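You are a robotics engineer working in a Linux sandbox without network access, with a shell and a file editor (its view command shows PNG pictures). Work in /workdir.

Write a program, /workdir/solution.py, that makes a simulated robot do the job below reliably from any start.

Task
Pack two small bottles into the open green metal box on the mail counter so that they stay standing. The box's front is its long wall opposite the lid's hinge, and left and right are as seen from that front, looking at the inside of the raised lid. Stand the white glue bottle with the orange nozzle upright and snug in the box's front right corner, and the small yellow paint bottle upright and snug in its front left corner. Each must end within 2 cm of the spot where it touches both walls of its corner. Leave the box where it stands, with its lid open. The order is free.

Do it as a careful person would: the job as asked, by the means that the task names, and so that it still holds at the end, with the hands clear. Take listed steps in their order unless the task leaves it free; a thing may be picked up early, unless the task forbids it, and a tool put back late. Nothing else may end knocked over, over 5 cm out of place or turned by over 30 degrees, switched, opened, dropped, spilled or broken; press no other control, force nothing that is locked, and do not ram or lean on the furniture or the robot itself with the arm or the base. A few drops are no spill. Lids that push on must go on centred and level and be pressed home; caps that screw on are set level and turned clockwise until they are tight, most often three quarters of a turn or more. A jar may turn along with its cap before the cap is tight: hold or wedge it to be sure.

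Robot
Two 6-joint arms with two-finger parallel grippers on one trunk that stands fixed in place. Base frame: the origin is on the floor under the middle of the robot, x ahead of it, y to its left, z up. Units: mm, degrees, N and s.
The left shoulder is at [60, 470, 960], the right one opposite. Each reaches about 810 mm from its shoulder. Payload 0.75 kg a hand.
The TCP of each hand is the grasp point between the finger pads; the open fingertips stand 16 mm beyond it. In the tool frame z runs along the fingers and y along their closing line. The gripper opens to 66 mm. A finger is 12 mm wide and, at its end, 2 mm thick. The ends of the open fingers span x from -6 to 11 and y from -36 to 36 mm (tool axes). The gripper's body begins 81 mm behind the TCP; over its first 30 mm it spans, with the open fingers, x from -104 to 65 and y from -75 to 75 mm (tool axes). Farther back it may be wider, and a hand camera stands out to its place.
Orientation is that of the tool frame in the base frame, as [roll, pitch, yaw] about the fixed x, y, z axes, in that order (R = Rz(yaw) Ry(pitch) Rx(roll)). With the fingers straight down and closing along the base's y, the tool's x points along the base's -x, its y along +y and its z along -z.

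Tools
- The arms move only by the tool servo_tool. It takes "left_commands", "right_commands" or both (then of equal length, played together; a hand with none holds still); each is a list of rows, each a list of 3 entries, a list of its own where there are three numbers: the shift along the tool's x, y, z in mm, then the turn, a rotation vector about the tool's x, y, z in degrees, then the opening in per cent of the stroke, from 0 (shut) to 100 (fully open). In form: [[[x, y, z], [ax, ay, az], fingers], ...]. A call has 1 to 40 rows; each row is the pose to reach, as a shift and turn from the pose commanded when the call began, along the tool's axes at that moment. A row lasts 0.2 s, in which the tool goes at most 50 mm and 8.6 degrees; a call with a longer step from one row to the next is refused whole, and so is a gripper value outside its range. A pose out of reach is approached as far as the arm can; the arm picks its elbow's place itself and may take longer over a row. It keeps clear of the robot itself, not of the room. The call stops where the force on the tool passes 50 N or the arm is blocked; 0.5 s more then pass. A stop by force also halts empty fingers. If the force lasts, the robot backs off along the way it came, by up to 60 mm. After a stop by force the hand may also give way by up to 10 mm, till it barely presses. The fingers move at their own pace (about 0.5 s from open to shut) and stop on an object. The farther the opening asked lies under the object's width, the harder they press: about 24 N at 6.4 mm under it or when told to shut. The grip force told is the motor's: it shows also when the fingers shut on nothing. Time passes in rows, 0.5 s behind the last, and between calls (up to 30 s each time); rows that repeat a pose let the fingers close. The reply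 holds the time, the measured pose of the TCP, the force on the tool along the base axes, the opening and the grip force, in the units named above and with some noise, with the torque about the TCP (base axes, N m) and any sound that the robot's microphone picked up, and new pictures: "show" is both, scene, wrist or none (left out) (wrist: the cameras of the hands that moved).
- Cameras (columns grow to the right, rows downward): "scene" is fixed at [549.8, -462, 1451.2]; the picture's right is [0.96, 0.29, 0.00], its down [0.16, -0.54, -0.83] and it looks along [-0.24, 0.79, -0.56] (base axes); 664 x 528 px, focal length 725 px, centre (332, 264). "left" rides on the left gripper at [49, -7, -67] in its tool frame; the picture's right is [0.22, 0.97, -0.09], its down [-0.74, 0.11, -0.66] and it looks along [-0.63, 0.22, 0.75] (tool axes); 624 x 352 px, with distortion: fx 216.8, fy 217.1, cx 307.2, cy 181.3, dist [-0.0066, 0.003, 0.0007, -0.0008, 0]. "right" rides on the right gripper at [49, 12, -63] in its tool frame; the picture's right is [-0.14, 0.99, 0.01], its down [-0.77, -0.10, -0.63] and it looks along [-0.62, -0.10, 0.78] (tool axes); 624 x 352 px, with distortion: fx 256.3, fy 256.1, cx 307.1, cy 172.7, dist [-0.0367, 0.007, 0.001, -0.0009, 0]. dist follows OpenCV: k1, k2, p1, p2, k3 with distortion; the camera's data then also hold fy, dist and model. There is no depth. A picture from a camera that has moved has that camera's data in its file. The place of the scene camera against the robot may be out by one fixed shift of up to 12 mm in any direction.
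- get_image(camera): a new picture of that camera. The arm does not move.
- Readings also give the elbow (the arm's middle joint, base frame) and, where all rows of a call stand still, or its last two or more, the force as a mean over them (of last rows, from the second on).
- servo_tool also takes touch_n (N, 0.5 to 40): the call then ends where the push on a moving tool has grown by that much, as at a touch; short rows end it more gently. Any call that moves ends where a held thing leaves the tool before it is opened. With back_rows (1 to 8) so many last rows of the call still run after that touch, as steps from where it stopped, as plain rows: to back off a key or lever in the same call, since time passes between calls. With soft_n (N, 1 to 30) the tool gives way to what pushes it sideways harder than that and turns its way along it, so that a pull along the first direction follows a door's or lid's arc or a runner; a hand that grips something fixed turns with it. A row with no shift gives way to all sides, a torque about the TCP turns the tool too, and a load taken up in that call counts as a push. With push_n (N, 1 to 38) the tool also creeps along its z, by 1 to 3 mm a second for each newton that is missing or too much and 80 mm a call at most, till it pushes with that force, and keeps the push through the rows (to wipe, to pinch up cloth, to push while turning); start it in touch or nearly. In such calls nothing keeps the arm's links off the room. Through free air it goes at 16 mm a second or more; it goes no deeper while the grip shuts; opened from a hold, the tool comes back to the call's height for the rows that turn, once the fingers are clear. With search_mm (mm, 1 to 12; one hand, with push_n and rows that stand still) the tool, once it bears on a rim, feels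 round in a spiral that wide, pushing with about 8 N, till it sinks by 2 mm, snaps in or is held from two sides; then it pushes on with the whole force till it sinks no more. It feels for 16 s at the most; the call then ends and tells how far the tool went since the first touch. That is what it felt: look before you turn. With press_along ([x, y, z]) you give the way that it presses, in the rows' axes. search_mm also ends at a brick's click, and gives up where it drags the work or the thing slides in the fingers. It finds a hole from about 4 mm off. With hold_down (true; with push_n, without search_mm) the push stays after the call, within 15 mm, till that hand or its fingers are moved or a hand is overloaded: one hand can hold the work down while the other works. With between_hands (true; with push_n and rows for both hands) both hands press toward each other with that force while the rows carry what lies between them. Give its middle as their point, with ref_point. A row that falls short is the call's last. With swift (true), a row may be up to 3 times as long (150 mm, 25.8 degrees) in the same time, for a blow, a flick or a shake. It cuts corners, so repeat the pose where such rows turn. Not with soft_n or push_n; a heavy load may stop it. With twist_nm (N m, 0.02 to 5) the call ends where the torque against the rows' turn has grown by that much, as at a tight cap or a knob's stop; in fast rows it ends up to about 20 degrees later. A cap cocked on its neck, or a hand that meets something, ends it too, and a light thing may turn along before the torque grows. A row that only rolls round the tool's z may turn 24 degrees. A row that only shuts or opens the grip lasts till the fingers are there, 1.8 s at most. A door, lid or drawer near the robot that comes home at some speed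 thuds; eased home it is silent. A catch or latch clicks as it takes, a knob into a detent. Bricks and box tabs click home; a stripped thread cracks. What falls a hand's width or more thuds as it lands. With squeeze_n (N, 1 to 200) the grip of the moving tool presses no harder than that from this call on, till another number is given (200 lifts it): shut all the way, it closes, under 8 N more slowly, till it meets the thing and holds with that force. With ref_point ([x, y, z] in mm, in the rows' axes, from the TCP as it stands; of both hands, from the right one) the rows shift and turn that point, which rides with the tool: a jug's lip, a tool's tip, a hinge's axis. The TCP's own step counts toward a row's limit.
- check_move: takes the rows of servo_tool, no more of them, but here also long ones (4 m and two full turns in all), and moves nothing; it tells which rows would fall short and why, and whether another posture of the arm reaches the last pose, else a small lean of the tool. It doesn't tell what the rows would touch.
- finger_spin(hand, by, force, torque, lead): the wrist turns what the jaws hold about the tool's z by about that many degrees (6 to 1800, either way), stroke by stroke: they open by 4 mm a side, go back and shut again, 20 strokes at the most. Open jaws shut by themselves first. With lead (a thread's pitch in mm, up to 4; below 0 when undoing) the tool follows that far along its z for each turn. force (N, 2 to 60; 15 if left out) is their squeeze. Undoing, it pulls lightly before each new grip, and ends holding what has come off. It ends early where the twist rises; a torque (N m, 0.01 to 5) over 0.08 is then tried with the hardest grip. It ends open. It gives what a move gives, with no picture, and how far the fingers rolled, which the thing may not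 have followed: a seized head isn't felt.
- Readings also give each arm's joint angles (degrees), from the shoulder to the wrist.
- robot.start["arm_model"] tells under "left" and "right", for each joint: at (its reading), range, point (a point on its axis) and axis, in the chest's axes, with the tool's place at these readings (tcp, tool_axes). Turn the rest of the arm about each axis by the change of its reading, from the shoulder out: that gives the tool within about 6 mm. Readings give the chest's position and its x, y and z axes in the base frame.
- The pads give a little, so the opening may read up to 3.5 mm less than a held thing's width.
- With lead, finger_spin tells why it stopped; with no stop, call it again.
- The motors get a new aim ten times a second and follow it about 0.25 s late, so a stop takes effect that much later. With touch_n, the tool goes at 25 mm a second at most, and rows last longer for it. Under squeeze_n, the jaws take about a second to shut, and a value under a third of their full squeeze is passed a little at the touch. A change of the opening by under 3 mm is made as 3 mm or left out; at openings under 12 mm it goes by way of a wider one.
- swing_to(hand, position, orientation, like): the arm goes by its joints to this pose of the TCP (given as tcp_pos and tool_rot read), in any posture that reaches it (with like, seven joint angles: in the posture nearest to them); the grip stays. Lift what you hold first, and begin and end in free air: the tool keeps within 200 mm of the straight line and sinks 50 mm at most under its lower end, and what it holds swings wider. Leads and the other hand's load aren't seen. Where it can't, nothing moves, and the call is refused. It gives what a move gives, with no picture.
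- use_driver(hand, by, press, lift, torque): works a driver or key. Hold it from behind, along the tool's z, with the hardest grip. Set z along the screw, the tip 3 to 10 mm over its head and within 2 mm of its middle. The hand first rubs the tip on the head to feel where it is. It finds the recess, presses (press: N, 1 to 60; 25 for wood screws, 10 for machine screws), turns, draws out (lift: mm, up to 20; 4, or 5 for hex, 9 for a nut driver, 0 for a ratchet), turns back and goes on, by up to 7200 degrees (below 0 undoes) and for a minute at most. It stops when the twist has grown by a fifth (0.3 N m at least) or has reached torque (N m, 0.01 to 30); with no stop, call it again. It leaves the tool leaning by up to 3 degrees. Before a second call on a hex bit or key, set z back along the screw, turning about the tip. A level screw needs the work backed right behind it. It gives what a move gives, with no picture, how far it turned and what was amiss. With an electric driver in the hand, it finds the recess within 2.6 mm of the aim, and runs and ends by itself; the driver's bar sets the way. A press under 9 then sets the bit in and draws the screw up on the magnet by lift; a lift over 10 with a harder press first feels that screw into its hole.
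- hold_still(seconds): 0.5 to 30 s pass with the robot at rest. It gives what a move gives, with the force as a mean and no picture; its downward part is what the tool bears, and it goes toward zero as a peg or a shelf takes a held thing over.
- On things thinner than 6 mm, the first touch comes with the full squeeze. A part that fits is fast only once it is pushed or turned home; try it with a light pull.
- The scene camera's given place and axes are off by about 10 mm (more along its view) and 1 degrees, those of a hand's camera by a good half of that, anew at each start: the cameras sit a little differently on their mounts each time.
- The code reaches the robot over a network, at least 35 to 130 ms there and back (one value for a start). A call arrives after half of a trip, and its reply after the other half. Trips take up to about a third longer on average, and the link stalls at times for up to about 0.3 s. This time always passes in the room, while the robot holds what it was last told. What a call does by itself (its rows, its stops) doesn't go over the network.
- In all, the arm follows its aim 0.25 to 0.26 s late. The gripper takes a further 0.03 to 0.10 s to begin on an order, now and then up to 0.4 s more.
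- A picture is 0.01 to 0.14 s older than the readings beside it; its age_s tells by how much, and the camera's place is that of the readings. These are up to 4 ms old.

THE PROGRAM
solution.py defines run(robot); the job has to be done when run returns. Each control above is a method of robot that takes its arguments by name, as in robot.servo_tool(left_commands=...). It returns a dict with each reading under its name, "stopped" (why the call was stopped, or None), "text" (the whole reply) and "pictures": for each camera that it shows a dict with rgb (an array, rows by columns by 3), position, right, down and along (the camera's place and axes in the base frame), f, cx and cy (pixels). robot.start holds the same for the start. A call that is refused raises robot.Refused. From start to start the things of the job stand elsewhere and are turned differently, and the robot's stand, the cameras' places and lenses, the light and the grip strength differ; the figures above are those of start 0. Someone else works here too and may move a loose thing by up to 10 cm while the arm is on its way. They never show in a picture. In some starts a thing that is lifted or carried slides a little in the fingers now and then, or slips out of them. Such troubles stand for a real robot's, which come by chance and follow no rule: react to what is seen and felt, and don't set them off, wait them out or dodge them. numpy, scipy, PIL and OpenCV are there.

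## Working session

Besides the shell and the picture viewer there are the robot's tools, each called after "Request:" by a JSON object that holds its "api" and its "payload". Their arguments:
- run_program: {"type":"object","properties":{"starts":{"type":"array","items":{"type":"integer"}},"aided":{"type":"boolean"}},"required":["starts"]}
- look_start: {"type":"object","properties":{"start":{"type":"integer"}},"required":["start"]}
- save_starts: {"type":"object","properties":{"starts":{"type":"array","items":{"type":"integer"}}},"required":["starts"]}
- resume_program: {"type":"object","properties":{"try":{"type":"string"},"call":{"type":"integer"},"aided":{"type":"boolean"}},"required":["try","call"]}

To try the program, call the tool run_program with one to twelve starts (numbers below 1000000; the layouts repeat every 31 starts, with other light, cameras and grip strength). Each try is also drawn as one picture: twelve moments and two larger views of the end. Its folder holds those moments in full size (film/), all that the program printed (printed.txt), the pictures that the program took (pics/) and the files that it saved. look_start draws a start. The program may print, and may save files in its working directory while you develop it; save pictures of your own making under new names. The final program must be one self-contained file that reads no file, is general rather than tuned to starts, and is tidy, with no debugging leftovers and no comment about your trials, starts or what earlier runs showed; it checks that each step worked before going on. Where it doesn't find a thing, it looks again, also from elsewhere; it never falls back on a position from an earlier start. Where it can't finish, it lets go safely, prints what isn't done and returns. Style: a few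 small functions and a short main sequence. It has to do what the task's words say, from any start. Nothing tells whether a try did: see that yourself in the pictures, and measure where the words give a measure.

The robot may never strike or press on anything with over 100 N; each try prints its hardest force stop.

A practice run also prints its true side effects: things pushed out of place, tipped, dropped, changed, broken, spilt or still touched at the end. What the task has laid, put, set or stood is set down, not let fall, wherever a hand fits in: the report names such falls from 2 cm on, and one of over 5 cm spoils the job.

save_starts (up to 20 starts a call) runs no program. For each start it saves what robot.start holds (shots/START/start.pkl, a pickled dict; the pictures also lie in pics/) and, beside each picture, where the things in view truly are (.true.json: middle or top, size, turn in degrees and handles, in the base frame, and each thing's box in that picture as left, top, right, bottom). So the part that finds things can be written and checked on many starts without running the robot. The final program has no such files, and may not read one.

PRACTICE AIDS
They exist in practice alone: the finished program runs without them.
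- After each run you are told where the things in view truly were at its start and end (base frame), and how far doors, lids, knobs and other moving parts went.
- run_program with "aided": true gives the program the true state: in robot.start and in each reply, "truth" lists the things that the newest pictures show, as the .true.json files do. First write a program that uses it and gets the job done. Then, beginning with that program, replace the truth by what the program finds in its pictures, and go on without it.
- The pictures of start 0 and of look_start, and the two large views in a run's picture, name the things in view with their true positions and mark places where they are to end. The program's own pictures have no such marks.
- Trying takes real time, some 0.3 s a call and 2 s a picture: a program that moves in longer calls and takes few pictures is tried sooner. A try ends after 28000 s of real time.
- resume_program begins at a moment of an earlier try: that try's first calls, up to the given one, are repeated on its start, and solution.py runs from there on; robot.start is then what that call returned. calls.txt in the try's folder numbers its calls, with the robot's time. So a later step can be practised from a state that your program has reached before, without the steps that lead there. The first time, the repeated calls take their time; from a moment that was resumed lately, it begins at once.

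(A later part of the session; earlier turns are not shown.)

View /workdir/runs/006_start4/film.png

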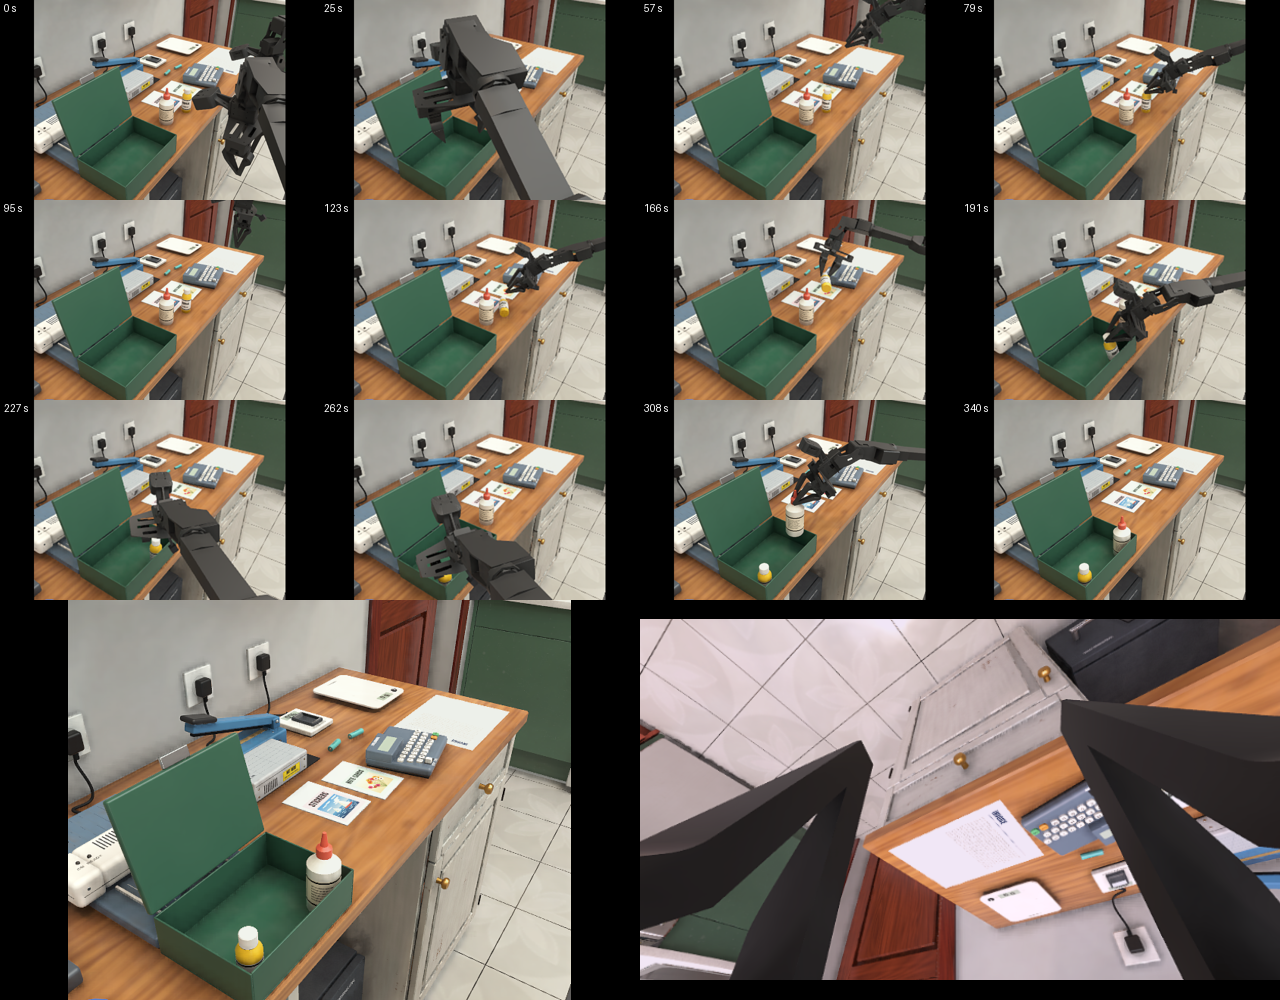

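```bash
cd /workdir && grep -v "see glue" runs/006_start4/out.txt | sed 's/err.*//' | sed -n '2,58p'
```

```text
  25.4 c8 align left [0.8 -0.4 0.6 -1.9 -0.6 -0.3] box [587 85 863] [0.8] n213 fingers82
  25.4 c10    see paint NONE 0.11 2
  28.5 c11     step 30 [5 -4 -10] F [-19 12 -17]
  30.1 c12     step 35 [1 -2 -8] F [18 -13 14]
  30.1 c14    see paint NONE 0.00 2
  44.2 c18     step 35 [5 1 -9] F [-13 -13 -13]
  44.2 c19 align right [-2.0 -0.1 0.2 2.1 0.4 -8.1] box [587 85 863] [0.8] n257 fingers79
  46.4 c20     step 30 [3 3 -9] F [-12 -15 -15]
  48.0 c21     step 35 [0 6 -11] F [10 9 4]
  48.0 c23    see paint [1 -338 1] L0 1.85 2 
  48.0 c23 miss paint bottle 442.3
  48.0 c23 PLAN paint bottle right pad[0 0 90] tilt50 to [-35 -70 2] L0
  59.6 c27    see paint [-4 -349 4] L1 0.41 1 
  61.9 c29    see paint [-0 -349 2] L2 0.59 1 
  66.0 c33    see paint [-2 -350 2] L2 0.54 1 
  71.8 c38   fingers 0 gap 21.3 at [-1 -349 91] q [23 -61 88 -0 13 5]
  73.2 c40    see paint [10 -346 21] L6 0.64 1 
  73.2 c40   hold pad[-1 -0 89] tilt44 gap 21.1 off [-2.0 -0.0 0.1 1.9 0.2 -8.0]
  73.2 c40 MISHAP in best_grasp there is no room or reach for the hand at the paint bottle
  75.3 c41     step 4 [-1 -0 3] F [1 1 6]
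  77.1 c42     step 4 [-0 0 3] F [4 -0 9]
  78.9 c43     step 4 [2 1 12] F [1 -2 16]
  81.2 c45   fingers 45 gap 45.1 at [-0 -348 90] q [23 -61 90 -0 10 6]
  84.0 c48    see paint [5 -343 -1] L0 1.50 2 
  95.2 c52    see paint [2 -338 1] L1 1.73 2 
  95.2 c52 miss paint bottle 442.1
  95.2 c52 PLAN paint bottle right pad[0 0 90] tilt50 to [-35 -70 2] L0
 107.5 c56    see paint [2 -348 4] L2 0.52 1 
 109.8 c58    see paint [0 -349 4] L1 0.60 1 
 113.6 c62    see paint [0 -349 3] L2 0.62 1 
 117.3 c65   fingers 0 gap 22.6 at [-1 -348 92] q [23 -61 89 3 13 3]
 118.7 c67    see paint [3 -348 24] L6 0.58 1 
 118.7 c67   hold pad[2 0 87] tilt45 gap 22.6 off [-2.1 0.1 0.0 1.6 -0.1 -7.9]
 118.7 c67 MISHAP in best_grasp there is no room or reach for the hand at the paint bottle
 120.9 c68     step 4 [-0 -0 4] F [2 1 6]
 123.2 c70   fingers 47 gap 46.6 at [-4 -348 103] q [23 -63 88 1 14 5]
 126.0 c73    see paint [26 -358 19] L90 0.56 2 
 137.6 c77    see paint [-14 -297 18] L90 1.63 2 
 137.6 c77 miss paint bottle inf
 137.6 c77 PLAN paint bottle right pad[0 0 90] tilt65 to [-35 -35 2] L0
 152.4 c80     step 20 [2 -2 -10] F [-15 -2 1]
 153.4 c81     step 20 [1 1 -15] F [20 1 1]
 154.6 c82     step 20 [-1 0 -8] F [17 2 -4]
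 154.6 c83    see paint [-16 -306 18] L89 0.36 1 
 156.6 c85    see paint [-16 -307 17] L87 0.37 1 
 159.4 c88    see paint [-15 -307 16] L86 0.37 1 
 162.0 c90   fingers 0 gap 22.2 at [32 -383 21] q [9 -32 44 30 71 58]
 165.9 c92    see paint NONE 0.32 1
 165.9 c92   hold pad[0 2 89] tilt64 gap 22.2 off [-2.0 0.2 0.1 1.6 -0.1 -7.9]
 175.7 c96    see paint [-20 -20 94] L11 0.59 1 
 175.7 c96   hold pad[-3 0 89] tilt53 gap 22.2 off [-2.0 0.2 0.1 1.6 -0.1 -7.9]
 180.8 c100    see paint [-42 -17 90] L3 0.59 1 
 180.8 c100   hold pad[-5 -0 90] tilt51 gap 22.2 off [-1.0 -0.1 0.2 2.8 0.0 -7.8]
 180.8 c100 MISHAP in best_grasp there is no room or reach for the hand at the paint bottle
 183.6 c101     step 4 [1 -0 -8] F [18 23 4]
 185.4 c102     step 4 [0 0 -4] F [20 26 3]
 187.2 c103     step 4 [-1 1 -0] F [20 26 2]
```

```bash
cd /workdir && cat build.sh && cat parts/a_geom.py parts/b_vision.py
```

```text
#!/bin/bash
# build.sh [dev]
cd /workdir; cat parts/*.py > solution.py
for f in "$@"; do cat dev/$f.py >> solution.py; done
python3 -m py_compile solution.py && wc -l solution.py
"""Stand the paint and the glue bottle in the front corners of the open green box.

Lengths are in mm, angles in degrees, and poses are 4 x 4 matrices in the base frame.
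The box's frame lies under its middle, with x toward the hinge and y to the left.
A bottle's frame lies in the middle of its base, with z along its axis.
"""
from dataclasses import dataclass
from itertools import product

import cv2
import numpy as np
from numpy.linalg import inv, norm
from scipy.ndimage import gaussian_filter, map_coordinates
from scipy.spatial.transform import Rotation

X, Y, Z = np.eye(3)


class Mishap(Exception):
    """A step did not work out."""


# ---------------------------------------------------------------- geometry

def shift(offset):
    offset = np.asarray(offset, float)
    pose = np.tile(np.eye(4), offset.shape[:-1] + (1, 1))
    pose[..., :3, 3] = offset
    return pose


def turn(axis, angle=1.0):
    vectors = np.multiply.outer(angle, axis)
    pose = shift(0 * vectors)
    rotations = Rotation.from_rotvec(vectors.reshape(-1, 3), degrees=True)
    pose[..., :3, :3] = rotations.as_matrix().reshape(vectors.shape + (3,))
    return pose


def place(pose):
    return pose[..., :3, 3]


def rotation_vector(pose):
    return Rotation.from_matrix(pose[..., :3, :3]).as_rotvec(degrees=True)


def apply(pose, points):
    return points @ np.swapaxes(pose[..., :3, :3], -1, -2) + place(pose)[..., None, :]


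def unit(vectors):
    return vectors / (norm(vectors, axis=-1, keepdims=True) + 1e-9)


def grid(*axes):
    return np.array(list(product(*axes)), float)


def lean(pose):
    return np.degrees(np.arccos(np.clip(pose[..., 2, 2], -1, 1)))


RING = turn(Z, np.arange(0, 360, 15.0))[:, :3, 0]


# ---------------------------------------------------------------- the box and the bottles

HALF_DEPTH, HALF_WIDTH, RIM, WALL, FLOOR = 85.0, 120.0, 70.0, 2.5, 2.5
LID_THICKNESS, LID_HALF_WIDTH, LID_LENGTH = 6.5, 121.5, 172.5
LID = shift([HALF_DEPTH + 4, 0, RIM + 3]) @ turn(Y, 15)
UPRIGHT = 14.0      # a free bottle that seems to lean by less than this stands on its base


@dataclass(eq=False)
class Bottle:
    name: str
    side: int       # +1 goes to the left corner, -1 to the right one
    colour: str     # the colour that tells it apart
    mark: float     # the height at which that colour shows best
    grips: list     # heights at which it can be pinched, the best first
    profile: list   # (height, radius, colour from there up)
    pose: np.ndarray = None

    def radius(self, height=0.0):
        return np.interp(height, *zip(*[row[:2] for row in self.profile]))

    @property
    def height(self):
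        return self.profile[-1][0]

    def bands(self):
        """The surface in rings of even width: height, radius, normal (outward, upward) and colour of each."""
        corners = [(0, 0, self.profile[0][2]), *self.profile, (self.height, 0, None)]
        rings = []
        for (*low, colour), (*high, _) in zip(corners, corners[1:]):
            rise, widening = unit(np.subtract(high, low))
            count = max(round(norm(np.subtract(high, low)) / 7), 1)
            rings += [(*middle, rise, -widening, colour) for middle in np.linspace(low, high, 2 * count + 1)[1::2]]
        return map(np.array, zip(*rings))


def the_bottles():
    paint = Bottle("paint bottle", side=+1, colour="yellow", mark=70.0, grips=[89.5, 56.0], profile=[
        (0, 17.5, "yellow"), (17.5, 17.5, "white"), (60.8, 17.5, "yellow"), (69.7, 17.3, "yellow"),
        (81.4, 11.7, "white"), (98, 11.7, "white")])
    glue = Bottle("glue bottle", side=-1, colour="orange", mark=108.0, grips=[108.0, 66.0], profile=[
        (0, 26.0, "white"), (85, 26.0, "white"), (100, 11.7, "orange"), (113.8, 11.7, "orange"),
        (118.3, 5.8, "orange"), (140, 2.9, "orange")])
    return [paint, glue]


def corner_spot(bottle, gap):
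    """The bottle's pose in the box's frame when it stands in its corner, that far from both walls."""
    inset = WALL + bottle.radius() + gap
    return shift([inset - HALF_DEPTH, bottle.side * (HALF_WIDTH - inset), FLOOR])


def distance_to_box(box, points):
    """How far points lie from the box's walls and lid."""
    x, y, z = np.moveaxis(apply(inv(box), points), -1, 0)
    across = abs(np.maximum(abs(x) - HALF_DEPTH, abs(y) - HALF_WIDTH) + WALL / 2)
    walls = np.hypot(across, np.maximum(z - RIM + WALL / 2, 0)) - WALL / 2
    lid_size = np.array([LID_THICKNESS, LID_HALF_WIDTH, LID_LENGTH / 2])
    beyond = abs(apply(inv(box @ LID), points) - lid_size * Z) - lid_size
    return np.minimum(walls, norm(np.maximum(beyond, 0), axis=-1))


def distance_to_bottle(bottle, points):
    x, y, z = np.moveaxis(apply(inv(bottle.pose), points), -1, 0)
    along = np.clip(z, 0, bottle.height)
    return np.hypot(np.maximum(np.hypot(x, y) - bottle.radius(along), 0), z - along)


# ---------------------------------------------------------------- vision

def ramp(values, zero, one):
    return np.clip((values - zero) / (one - zero), 0, 1)


def sample(image, pixels, outside=0.0):
    return map_coordinates(image, [pixels[..., 1], pixels[..., 0]], order=1, cval=outside)


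def colour_maps(rgb):
    """How well each pixel fits each colour (0 to 1), once the picture's cast is taken out."""
    red, green, blue = np.moveaxis(np.log(rgb + 8), -1, 0)
    redness, yellowness, light = red - green, green - blue, rgb.mean(axis=-1)
    for reach in (0.3, 0.2, 0.12):
        grey = (np.hypot(redness, yellowness) < reach) & (light > 50) & (rgb.max(axis=-1) < 250)
        if grey.sum() > 500:
            redness -= np.median(redness[grey])
            yellowness -= np.median(yellowness[grey])
    chroma, hue = np.hypot(redness, yellowness), np.degrees(np.arctan2(yellowness, redness))
    return {
        "green": ramp(0.3 * np.minimum(yellowness, 0.35) - redness, 0.05, 0.16)
        * ramp(yellowness, -0.06, 0.04) * ramp(yellowness, 0.8, 0.6),
        "orange": ramp(redness - 0.2 * np.minimum(yellowness, 0.5), 0.33, 0.48) * ramp(yellowness, -0.15, -0.05),
        "yellow": ramp(yellowness, 0.35, 0.6) * ramp(hue, 65, 73) * ramp(hue, 110, 100),
        "wood": ramp(chroma, 0.2, 0.35) * ramp(hue, 25, 35) * ramp(hue, 82, 74),
        "white": ramp(chroma, 0.48, 0.25) * ramp(light, 45, 80),
        "dark": np.maximum(ramp(light, 100, 60) * ramp(chroma, 0.45, 0.25), ramp(light, 40, 25)),
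    }


class View:
    """A picture with its camera's lens and pose, its colours and its edges."""

    def __init__(self, picture):
        self.lens = picture
        self.pose = shift(picture["position"])
        axes = np.transpose([picture["right"], picture["down"], picture["along"]])
        self.pose[:3, :3] = Rotation.from_matrix(axes).as_matrix()
        rgb = cv2.GaussianBlur(np.float32(picture["rgb"]), (0, 0), 0.7)
        down, right = np.gradient(rgb, axis=(0, 1))
        self.colours = colour_maps(rgb)
        self.slope = 2 * np.sqrt((right**2 + down**2).sum(axis=-1))
        self.grain = gaussian_filter(((right + 1j * down)**2).sum(axis=-1), 1.0)    # twice an edge's angle
        self.clear = np.ones_like(self.slope)

    def pixels(self, points):
        """Where points of the camera's frame show in the picture."""
        lens = self.lens
        k1, k2, p1, p2, _ = lens.get("dist", np.zeros(5))
        x, y = np.moveaxis(points[..., :2] / np.maximum(points[..., 2:], 1), -1, 0)
        square = np.minimum(x * x + y * y, 3)
        scale = 1 + k1 * square + k2 * square**2
        u = x * scale + 2 * p1 * x * y + p2 * (square + 2 * x * x)
        v = y * scale + 2 * p2 * x * y + p1 * (square + 2 * y * y)
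        return np.stack([lens["f"] * u + lens["cx"], lens.get("fy", lens["f"]) * v + lens["cy"]], axis=-1)

    def shows(self, colour, points, unseen=0.0):
        return sample(self.colours[colour], self.pixels(apply(inv(self.pose), points)), unseen)

    def outline(self, corners):
        """Points round a convex part (camera frame), and their outward normals in the picture."""
        flat = corners[:, :2] / np.maximum(corners[:, 2:], 1)
        hull = corners[cv2.convexHull(np.float32(flat), returnPoints=False)[:, 0]]
        hull = np.r_[hull, hull[:1]]
        run = np.r_[0, np.cumsum(norm(np.diff(hull, axis=0), axis=1))]
        at = np.linspace(0, run[-1], int(np.clip(run[-1] / 2, 40, 200)), endpoint=False)
        points, ahead = (np.transpose([np.interp(at + step, run, axis) for axis in hull.T]) for step in (0, 0.01))
        along = unit(self.pixels(ahead) - self.pixels(points))
        return points, np.c_[along[:, 1], -along[:, 0]]

    def cover(self, model, pose):
        """Take no edges from where this model shows."""
        for corners, _ in model:
            points, _ = self.outline(apply(inv(self.pose) @ pose, corners))
            cv2.fillPoly(self.clear, [np.int32(self.pixels(points))], 0)


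# A model is a list of convex parts: (corners, colour).
BOX_MODEL = [
    (grid([-HALF_DEPTH, HALF_DEPTH], [-HALF_WIDTH, HALF_WIDTH], [0, RIM]), "green"),
    (apply(LID, grid([0, LID_THICKNESS], [-LID_HALF_WIDTH, LID_HALF_WIDTH], [0, LID_LENGTH])), "green")]


def fingers_model(gap, length):
    tip = np.array([(-1, 0, 15.3), (-1, 2, 15.3), (8.6, 0, 16), (8.6, 2, 16)])
    flare = np.array([(-0.333, 0.084, -1), (-0.333, 0.084, -1), (0.229, 0.148, -1), (0.229, 0.348, -1)])
    finger = np.r_[tip, tip + length * flare] + gap / 2 * Y
    return [(finger * [1, side, 1], "dark") for side in (-1, 1)]


def bottle_model(bottle):
    return [(np.r_[low[1] * RING + low[0] * Z, high[1] * RING + high[0] * Z], low[2])
            for low, high in zip(bottle.profile, bottle.profile[1:])]


def match_edges(view, model, pose, reach, hidden):
    """Pair the model's outline points with the nearby pixels at which their colour ends."""
    to_camera, found = inv(view.pose) @ pose, []
    steps = np.arange(-reach - 3, reach + 4)
    for corners, colour in model:
        points, normals = view.outline(apply(to_camera, corners))
        lines = view.pixels(points)[:, None] + steps[:, None] * normals[:, None]
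        fits, slope, grain, clear = (sample(image, lines)
                                     for image in (view.colours[colour], view.slope, view.grain, view.clear))
        ends = (fits[:, :-6] + fits[:, 1:-5] - fits[:, 5:-1] - fits[:, 6:]) / 2 * clear[:, :-6] * clear[:, 6:]
        askew = abs(np.angle(grain * (normals @ [[1], [-1j]])**2, deg=True)) / 2
        sharp = ramp(askew, 21, 13) * np.sqrt(slope) * (1 - 0.3 * abs(steps) / reach)
        score = ramp(ends, 0.3, 0.6) * sharp[:, 3:-3]
        row, best = np.arange(len(points)), score.argmax(axis=1) + 3
        before, peak, after = (slope[row, best + step] for step in (-1, 0, 1))
        fine = np.clip((after - before) / np.maximum(4 * peak - 2 * before - 2 * after, 1e-3), -1, 1)
        keep = score.max(axis=1) > 1.5
        if hidden:
            keep &= ~hidden(view, apply(view.pose, points), pose)
        found.append(np.c_[apply(inv(to_camera), points), lines[row, best] + fine[:, None] * normals, normals][keep])
    return np.split(np.concatenate(found), [3, 5], axis=1)


def fit(views, model, pose_for, spread, reaches, hidden=None, start=0.0):
    """Lay a model on the edges in the views, looking for them within fewer and fewer pixels.

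    pose_for(values) gives the model's pose, and spread how far from zero each value is likely to be.
    Returns the fit's merit (about how many edge points agree) and the best values.
    """
    def misses(scaled):
        pose = pose_for(scaled * spread)
        return np.concatenate([((view.pixels(apply(inv(view.pose) @ pose, points)) - pixels) * normals).sum(axis=1)
                               for view, (points, pixels, normals) in zip(views, matches)])

    scaled, each = start + np.zeros(len(spread)), np.eye(len(spread))
    for reach in reaches:
        matches = [match_edges(view, model, pose_for(scaled * spread), reach, hidden) for view in views]
        for width in reach * np.array([0.6, 0.35, 0.2]):
            miss = misses(scaled)
            slopes = np.array([misses(scaled + 1e-3 * step) - miss for step in each]) / 1e-3
            weighted = slopes * 0.2 / (1 + (miss / width)**2)**2
            scaled -= np.linalg.solve(weighted @ slopes.T + each, weighted @ miss + scaled)
    return (abs(misses(scaled)) < 1.2).sum() - scaled @ scaled, scaled * spread


def refine(views, model, guess, spread, reaches, hidden=None):
    """Fit the model by shifting it and turning it about its middle; returns the merit and the pose."""
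    middle = apply(guess, np.concatenate([corners for corners, _ in model])).mean(axis=0)

    def pose_for(values):
        return shift(middle + values[:3]) @ turn(values[3:]) @ shift(-middle) @ guess

    merit, values = fit(views, model, pose_for, spread, reaches, hidden)
    return merit, pose_for(values)


def best_of(results, enough):
    """Of (merit, thing) pairs, the best thing; None if its merit is not enough."""
    return max([(enough, None), *results], key=lambda result: result[0])[1]


def distinct_best(poses, scores, apart, count):
    """The best-scoring poses, no two of them alike."""
    marks, chosen = apply(poses, 100 * np.eye(3)), []
    while len(chosen) < count and scores.max(initial=0) > 0:
        chosen.append(scores.argmax())
        scores = scores * (norm(marks - marks[chosen[-1]], axis=-1).max(axis=-1) > apart)
    return poses[chosen]


def box_guesses(view, height):
    """Poses of the box, over all that the arms can reach, that cover the most green in the view."""
    face = grid(np.linspace(-1, 1, 5), np.linspace(-1, 1, 7), [0]) * [HALF_DEPTH - 4, HALF_WIDTH - 4, 0]
    surface = np.r_[face + 4 * Z, face + (RIM - 4) * Z, apply(LID, face[:, ::-1] + LID_LENGTH / 2 * Z)]
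    places = grid(np.arange(330, 820, 12), np.arange(-450, 600, 12), [height])
    places = places[view.shows("green", places[:, None] + surface[::4]).mean(axis=1) > 0.2]
    poses = (shift(places)[:, None] @ turn(Z, np.arange(-30, 31, 5.0))).reshape(-1, 4, 4)
    points = apply(poses, surface)
    cover = (view.shows("green", points, unseen=0.5) - 0.45) / norm(points - place(view.pose), axis=-1)**2
    return distinct_best(poses, cover.sum(axis=1), apart=22, count=16)


def find_box(view, guesses, spread, enough=70):
    return best_of((refine([view], BOX_MODEL, guess, spread, (16, 12, 8, 5, 3, 3)) for guess in guesses), enough)


def find_tool(view, tool, gap):
    """The tool's pose as its open fingers show it in the hand's own view; or None."""
    guesses = tool @ shift(grid([-10, -5, 0, 5, 10], [-7, 0, 7], [-4, 4]))
    return best_of((refine([view], fingers_model(gap, 36), guess, [8, 8, 8, 0.4, 0.4, 0.4], (14, 8, 5, 3, 3))
                    for guess in guesses), enough=45)


def behind_box(view, box, points):
    """Which points the box's walls or lid hide from the camera."""
    hidden = np.zeros(points.shape[:-1], bool)
    sheets = [(LID, LID_HALF_WIDTH, LID_LENGTH)]
    for angle, out, half in ((0, HALF_DEPTH, HALF_WIDTH), (90, HALF_WIDTH, HALF_DEPTH)):
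        sheets += [(turn(Z, angle) @ shift(side * out * X), half, RIM) for side in (-1, 1)]
    for sheet, half, height in sheets:
        eye, there = place(inv(box @ sheet) @ view.pose), apply(inv(box @ sheet), points)
        crossing = there + (eye - there) * there[..., :1] / (there[..., :1] - eye[0] + 1e-9)
        hidden |= ((there[..., 0] * eye[0] < 0) & (abs(crossing[..., 1]) < half)
                   & (crossing[..., 2] > 0) & (crossing[..., 2] < height))
    return hidden


def likeness(view, box, bottle, poses):
    """How much the view looks as if the bottle had each pose: up to about 1, and 0 where it can't tell."""
    heights, radii, facing_out, facing_up, colours = bottle.bands()
    middles, axis = apply(poses, np.outer(heights, Z)), poses[:, None, :3, 2]
    sight = unit(place(view.pose) - middles)
    side, steepness = unit(np.cross(axis, sight)), (axis * sight).sum(axis=-1)
    front = np.cross(side, axis)
    area = radii * np.maximum(facing_out * np.sqrt(1 - steepness**2) + facing_up * steepness, 0)
    on = np.array([middles + radii[:, None] * (u * side + v * front) for u, v in ((-0.7, 0.7), (0, 1), (0.7, 0.7))])
    off = np.array([middles + u * (1.1 * bottle.radius(heights)[:, None] + 3) * side for u in (-1, 1)])
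    score = 0
    for colour, weight in ((bottle.colour, 1.1), ("white", 0.7)):
        which = colours == colour
        points = on[:, :, which]
        fits, beside = view.shows(colour, points), view.shows(colour, off[:, :, which]).mean(axis=0)
        seen = ~behind_box(view, box, points) * np.maximum(1 - view.shows("dark", points, unseen=1), fits)
        gain = (seen * (fits * (1 - 0.6 * beside) - 0.4)).mean(axis=0)
        score += weight * (gain * area[:, which]).sum(axis=1) / radii[which].sum()
    return score


def find_bottle(views, box, bottle, poses, spread, enough):
    """The bottle's pose, fitted from its last one and the likeliest of those given; None if it isn't seen."""
    def score(candidates):
        return sum(likeness(view, box, bottle, candidates) for view in views)

    def hidden(view, points, pose):
        sight = points + unit(place(view.pose) - points) * np.array([4, 10, 20, 35])[:, None, None]
        x, y, z = np.moveaxis(apply(inv(pose), sight), -1, 0)
        in_itself = (np.hypot(x, y) < bottle.radius(z) - 1) & (z > 0) & (z < bottle.height)
        return in_itself.any(axis=0) | behind_box(view, box, points - 3 * Z)

    def fitted(guess):
        scale = max(view.lens["f"] / norm(place(guess) - place(view.pose)) for view in views)
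        reaches = [max(2, round(scale * length)) for length in (6, 4, 3, 2, 1.5)]
        merit, pose = refine(views, bottle_model(bottle), guess, spread, reaches, hidden)
        return score(pose[None])[0] + merit / 200 - 0.2 * (lean(pose) > UPRIGHT), pose

    scores = np.concatenate([score(some) for some in np.array_split(poses, len(poses) // 2000 + 1)])
    guesses = [guess for kind in (lean(poses) <= UPRIGHT, lean(poses) > UPRIGHT)
               for guess in distinct_best(poses, scores * kind, apart=12, count=4)]
    return best_of(map(fitted, guesses + [bottle.pose] * (bottle.pose is not None)), enough)


def poses_on_counter(views, box, bottle):
    """Poses, standing, lying or leaning on the box, that put the bottle's colour where it shows."""
    marks = apply(box, grid(np.arange(-130, 200, 5), np.arange(-560, 260, 5), [1]))
    heights, poses = np.linspace(bottle.radius(), bottle.height, 12), []
    for angle in (0, 25, 40, 55, 70, 90):
        rise = bottle.mark * np.cos(np.radians(angle)) + bottle.radius() * np.sin(np.radians(angle))
        patches = marks[:, None] + rise * Z + 0.9 * bottle.radius(bottle.mark) * RING[::3]
        points = marks[sum(view.shows(bottle.colour, patches).mean(axis=1) for view in views) > 0.3] + rise * Z
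        turns = turn(Z, np.arange(0, 360, 12.0 if angle else 360)) @ turn(Y, angle) @ shift(-bottle.mark * Z)
        some = (shift(points)[:, None] @ turns).reshape(-1, 4, 4)
        room = (distance_to_box(box, apply(some, np.outer(heights, Z))) - bottle.radius(heights)).min(axis=1)
        poses.append(some[(room > -12) & ((room < 6) | (angle in (0, 90)))])
    return np.concatenate(poses)


def poses_near(bottle):
    steps = np.arange(-24, 25, 4)
    return shift(grid(steps, steps, steps[3:-3])) @ bottle.pose


def poses_in_fingers(bottle, pads):
    """Poses to which a held bottle may have slid or swung."""
    slides = shift(grid(np.arange(-15, 22, 3), [0], np.arange(-15, 22, 3)))
    return pads @ (slides[:, None] @ turn(Y, np.arange(-90, 91, 10.0))).reshape(-1, 4, 4) @ inv(pads) @ bottle.pose
```

```bash
cd /workdir && cat parts/c_arm.py parts/d_plan.py
```

```text
# ---------------------------------------------------------------- arms

SHOULDER = {"left": np.array([60.0, 470, 960]), "right": np.array([60.0, -470, 960])}
UPPER_ARM, FOREARM, HAND_LENGTH, LONGEST_SPAN = 305.9, 300.0, 199.7, 597.0
STROKE = 66.0
PLAY = np.array([0.08, 1.0, 0.45, 0.0, 0.1, 0.0])   # how far friction lets each joint trail


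def wrist_from_shoulder(hand, tool):
    return place(tool) - HAND_LENGTH * tool[..., :3, 2] - SHOULDER[hand]


def joints_for(hand, tool):
    wrist = wrist_from_shoulder(hand, tool)
    span = np.clip(norm(wrist, axis=-1), 100, UPPER_ARM + FOREARM - 1)
    pan = np.degrees(np.arctan2(wrist[..., 1], wrist[..., 0]))
    rise = np.degrees(np.arcsin(unit(wrist)[..., 2])
                      + np.arccos((UPPER_ARM**2 + span**2 - FOREARM**2) / (2 * UPPER_ARM * span)))
    bend = np.degrees(np.arccos((span**2 - UPPER_ARM**2 - FOREARM**2) / (2 * UPPER_ARM * FOREARM)))
    rest = turn(Y, rise - bend) @ turn(Z, -pan) @ tool @ turn(Y, -90)
    twist, pitch, roll = np.degrees([np.arctan2(rest[..., 1, 0], -rest[..., 2, 0]),
                                     np.arccos(np.clip(rest[..., 0, 0], -1, 1)),
                                     np.arctan2(rest[..., 0, 1], rest[..., 0, 2])])
    return np.stack([pan, -rise, bend, twist, pitch, roll], axis=-1)


def tool_for(hand, joints):
    pose = shift(SHOULDER[hand])
    for axis, length, angle in zip((Z, Y, Y, X, Y, X), (0, UPPER_ARM, FOREARM, 0, HAND_LENGTH, 0), joints.T):
        pose = pose @ turn(axis, angle) @ shift(length * X)
    return pose @ turn(Y, 90)


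def pointing(heading, tilt):
    """The tool's turn with the fingers tilted from straight down toward that heading."""
    return turn(Z, heading) @ turn(Y, 180 - np.asarray(tilt))


def heading_to(hand, point):
    x, y, _ = point - SHOULDER[hand]
    return np.degrees(np.arctan2(y, x))


def line(hand, start, end, pace):
    """Tool poses along a straight line, easing in and out, at most pace apart."""
    first, last = joints_for(hand, start), joints_for(hand, end)
    angle = max(norm(last - first), norm(rotation_vector(inv(start) @ end)))
    count = int(1.6 * max(norm(place(end) - place(start)) / pace, angle / 6)) + 2
    share = (1 - np.cos(np.linspace(0, np.pi, count + 1)[1:, None])) / 2
    path = tool_for(hand, first + share * (last - first))
    path[:, :3, 3] = place(start) + share * (place(end) - place(start))
    return path


class Arm:
    def __init__(self, robot, hand):
        self.robot, self.hand, self.reply = robot, hand, robot.start
        self.opening = STROKE
        self.lag = np.zeros(6)      # commanded less read joint angles
        self.offset = np.zeros(6)   # true less read joint angles
        self.mount = None           # where the camera truly sits on the tool

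    def read(self, name):
        return self.reply[f"{self.hand}_{name}"]

    def joints(self):
        roll, pitch, yaw = self.read("tool_rot")
        return joints_for(self.hand, shift(self.read("tcp_pos")) @ turn(Z, yaw) @ turn(Y, pitch) @ turn(X, roll))

    def pose(self):
        return tool_for(self.hand, self.joints() + self.offset)

    def holds(self):
        return self.opening == 0 and self.read("finger_gap") > 3

    def command(self, aims):
        """Play rows of joint angles, and keep track of how far the joints trail them."""
        steps = inv(tool_for(self.hand, self.joints() + self.lag)) @ tool_for(self.hand, aims)
        rows = [[place(step).tolist(), rotation_vector(step).tolist(), 100 * self.opening / STROKE]
                for step in steps]
        try:
            self.reply = self.robot.servo_tool(**{f"{self.hand}_commands": rows})
        except self.robot.Refused as refusal:
            raise Mishap(refusal) from refusal
        self.lag = aims[-1] - self.joints()
        if self.reply["stopped"]:
            self.lag = np.zeros(6)
            raise Mishap(self.reply["stopped"])

    def follow(self, path):
        """Go through tool poses, leading each joint by its play."""
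        for first in range(0, len(path), 40):
            self.lag = np.clip(self.lag, -PLAY, PLAY)
            aims, before, lead = [], self.joints(), self.lag
            for wanted in joints_for(self.hand, path[first:first + 40]) - self.offset:
                lead = np.clip(lead + 15 * (wanted - before), -PLAY, PLAY)
                aims.append(wanted + lead)
                before = wanted
            self.command(np.array(aims))

    def step(self, goal, pace):
        """Go straight to the goal; returns by how much the tool misses it."""
        self.follow(line(self.hand, self.pose(), goal, pace))
        return place(self.pose()) - place(goal)

    def move(self, goal, pace=12.0, within=2.0):
        for _ in range(3):
            miss = norm(self.step(goal, pace))
            if miss > 25:
                raise Mishap(f"the {self.hand} hand does not get where it should")
            if miss < within:
                break

    def set_fingers(self, opening):
        """Take the strain off the joints, then open or shut."""
        self.command(self.joints()[None])
        self.opening = min(opening, STROKE)
        self.command(np.tile(self.joints() + self.lag, (4, 1)))


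# ---------------------------------------------------------------- planning

PAD = np.array([5.0, 0.0, 8.0])     # the middle of the finger pads in the tool's frame
TILTS = np.arange(30.0, 76.0, 5.0)
SPINS = turn(Z, np.arange(-180.0, 180.0, 7.5))
STAND_OFF = 80.0                    # how far before a grip the straight approach begins
LIFT = 100.0                        # how far a bottle rises to pass over the box's wall
WALL_GAP = 4.0


def hand_spheres(opening):
    """Spheres (x, y, z, radius) that cover the hand, in the tool's frame."""
    finger = [(1, 2, 14, 2), (8, 2, 14, 2), (11, 4, 0, 4), (-2, 4, 0, 4), (15, 8, -18, 7),
              (-5, 8, -18, 7), (20, 12, -40, 10), (-9, 12, -40, 10), (12, 18, -62, 18)]
    spheres = [(x, side * (opening / 2 + y), z, r) for x, y, z, r in finger for side in (-1, 1)]
    spheres += [(x, y, -98, 18) for x in (-15, 15) for y in (-58, -30, 0, 30, 58)]
    spheres += [(54, y, z, 15) for y in (-15, 15) for z in (-72, -96)]
    spheres += [(-78, 0, -108, 32), (0, 0, -140, 45), (0, 0, -195, 45)]
    return np.array(spheres, float)


def loaded_spheres(bottle, hold):
    """Spheres that cover the hand and the bottle in it, in the tool's frame."""
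    spheres = [(0, 0, z, bottle.radius(z)) for z in np.linspace(bottle.radius(), bottle.height - 12, 6)]
    spheres = np.array(spheres + [(x, y, 6, 7) for x, y, _ in (bottle.radius() - 6) * RING[::2]])
    return np.r_[np.c_[apply(inv(hold), spheres[:, :3]), spheres[:, 3]], hand_spheres(width_at(bottle, hold))]


def clearance(box, bottles, tools, spheres):
    """The least room between the spheres and the counter, box and bottles, for each tool pose."""
    points = apply(tools, spheres[:, :3])
    room = np.minimum(points[..., 2] - place(box)[2], distance_to_box(box, points))
    for bottle in bottles:
        room = np.minimum(room, distance_to_bottle(bottle, points))
    return (room - spheres[:, 3]).min(axis=-1)


def strain(hand, tools):
    """How awkward tool poses are for an arm; infinite where they are out of its reach."""
    span = norm(wrist_from_shoulder(hand, tools), axis=-1)
    twist, pitch, roll = np.moveaxis(abs(joints_for(hand, tools)[..., 3:]), -1, 0)
    cost = (np.maximum(span - 560, 0) / 25)**2 + (twist / 40)**2 + (roll / 120)**2 \
        + (np.maximum(22 - pitch, 0) / 10)**2
    reached = (span < LONGEST_SPAN) & (twist < 100) & (pitch > 7) & (pitch < 118) & (roll < 165)
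    return np.where(reached, cost, np.inf)


def hold_at(height, tilt):
    """A hold: the tool's pose in the bottle's frame, here pinching at that height, tilted against the axis."""
    return shift(height * Z) @ pointing(0, tilt) @ shift(-PAD)


def width_at(bottle, hold):
    return 2 * bottle.radius(place(hold @ shift(PAD))[2])


def opening_for(bottle, hold):
    return min(width_at(bottle, hold) + 24, STROKE)


def grasp_costs(job, hand, bottle, pose, hold):
    """For each spin of the hold round the bottle, how awkward and tight it is to get there and to lift."""
    tools = pose @ SPINS @ hold
    cost = np.full(tools.shape[:-2], np.inf)
    near = norm(wrist_from_shoulder(hand, tools), axis=-1) < LONGEST_SPAN
    cost[near] = (strain(hand, tools[near]) + strain(hand, shift(LIFT * Z) @ tools[near])) / 2
    reached = np.isfinite(cost)
    way_in = tools[reached][:, None] @ shift(np.outer([0, -10, -22, -40, -60, -STAND_OFF], Z))
    room = clearance(job.box, job.others(bottle), way_in, hand_spheres(opening_for(bottle, hold))).min(axis=-1)
    cost[reached] += np.where(room > 0, (np.maximum(12 - room, 0) / 5)**2, np.inf)
    return cost


def best_grasp(job, bottle, pose, hold, stay=1.0):
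    """The best tool pose that has the hold on the bottle in that pose; stay favours the hand's present turn."""
    tools = pose @ SPINS @ hold
    cost = grasp_costs(job, job.arm.hand, bottle, pose, hold)
    cost += stay * norm(rotation_vector(inv(job.arm.pose()) @ tools), axis=-1)
    if not np.isfinite(cost.min()):
        raise Mishap(f"there is no room or reach for the hand at the {bottle.name}")
    return tools[cost.argmin()]


def resting_spots(job, bottle, views):
    """Free spots, in the box and on the bare counter beside it, where a bottle can wait for a new grip."""
    beside = shift(grid([-35, 0, 35], -HALF_WIDTH - np.arange(55, 300, 35), [0]))
    patches = apply(job.box @ beside, np.r_[15 * RING, 35 * RING])
    bare = np.max([view.shows("wood", patches) for view in views], axis=0).mean(axis=1) > 0.85
    spots = np.r_[shift(grid([-35, 0], [-70, -35, 0, 40], [FLOOR])), beside[bare]]
    for other in job.others(bottle):
        spots = spots[distance_to_bottle(other, place(job.box @ spots) + 20 * Z) > bottle.radius() + 25]
    return spots


def plan_transfer(job, bottle, views):
    """The first leg of the easiest way to the corner: the hand, its hold, and the spot to go to."""
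    spots = np.r_[[corner_spot(bottle, WALL_GAP)], resting_spots(job, bottle, views)]
    poses = np.r_[job.box @ spots, [bottle.pose]]
    options = list(product(SHOULDER, bottle.grips, TILTS))
    cost = np.array([grasp_costs(job, hand, bottle, poses[:, None], hold_at(height, tilt)).min(axis=-1)
                     + ((tilt - 38) / 20)**2 + 2 * bottle.grips.index(height) for hand, height, tilt in options])
    legs = cost[:, :, None] + cost[:, None] + norm(place(poses)[:, None] - place(poses), axis=-1) / 200 + 8
    onward = np.r_[0, legs[:, 1:-1, 0].min(axis=0)]
    total = legs[:, -1, :-1] + onward
    if not np.isfinite(total.min()):
        raise Mishap(f"no grip on the {bottle.name} is in reach")
    option, spot = np.unravel_index(total.argmin(), total.shape)
    hand, height, tilt = options[option]
    return hand, hold_at(height, tilt), spots[spot]


def raised(hand, tool, height):
    """The tool's pose raised to that height, and drawn in if the arm is too short for that."""
    tool = shift(max(height - place(tool)[2], 0) * Z) @ tool
    *out, up = wrist_from_shoulder(hand, tool)
    excess = max(norm(out) - np.sqrt(max(LONGEST_SPAN**2 - up**2, 1)), 0)
    return shift(-excess * unit(np.r_[out, 0])) @ tool


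def route(job, goal, spheres, load=None):
    """The two upper corners of the lowest way up, across and down to the goal that keeps well clear."""
    hand, start = job.arm.hand, job.arm.pose()
    for height in max(place(start)[2], place(goal)[2]) + np.arange(0, 300, 5):
        corners = raised(hand, start, height), raised(hand, goal, height)
        if clearance(job.box, job.others(load), line(hand, *corners, pace=8), spheres).min() > 20:
            return corners
    raise Mishap("there is no clear way for the hand")


def viewpoint(hand, target):
    """A tool pose, above all that is on the counter, from which the hand's camera sees a point of it."""
    slopes = np.arange(25, 66, 2.0)
    distances = 300 / np.cos(np.radians(slopes))
    tools = shift(target) @ pointing(heading_to(hand, target), slopes) @ shift(np.outer(-distances, Z)) @ turn(Y, 20)
    return tools[(strain(hand, tools) + slopes / 10).argmin()]
```

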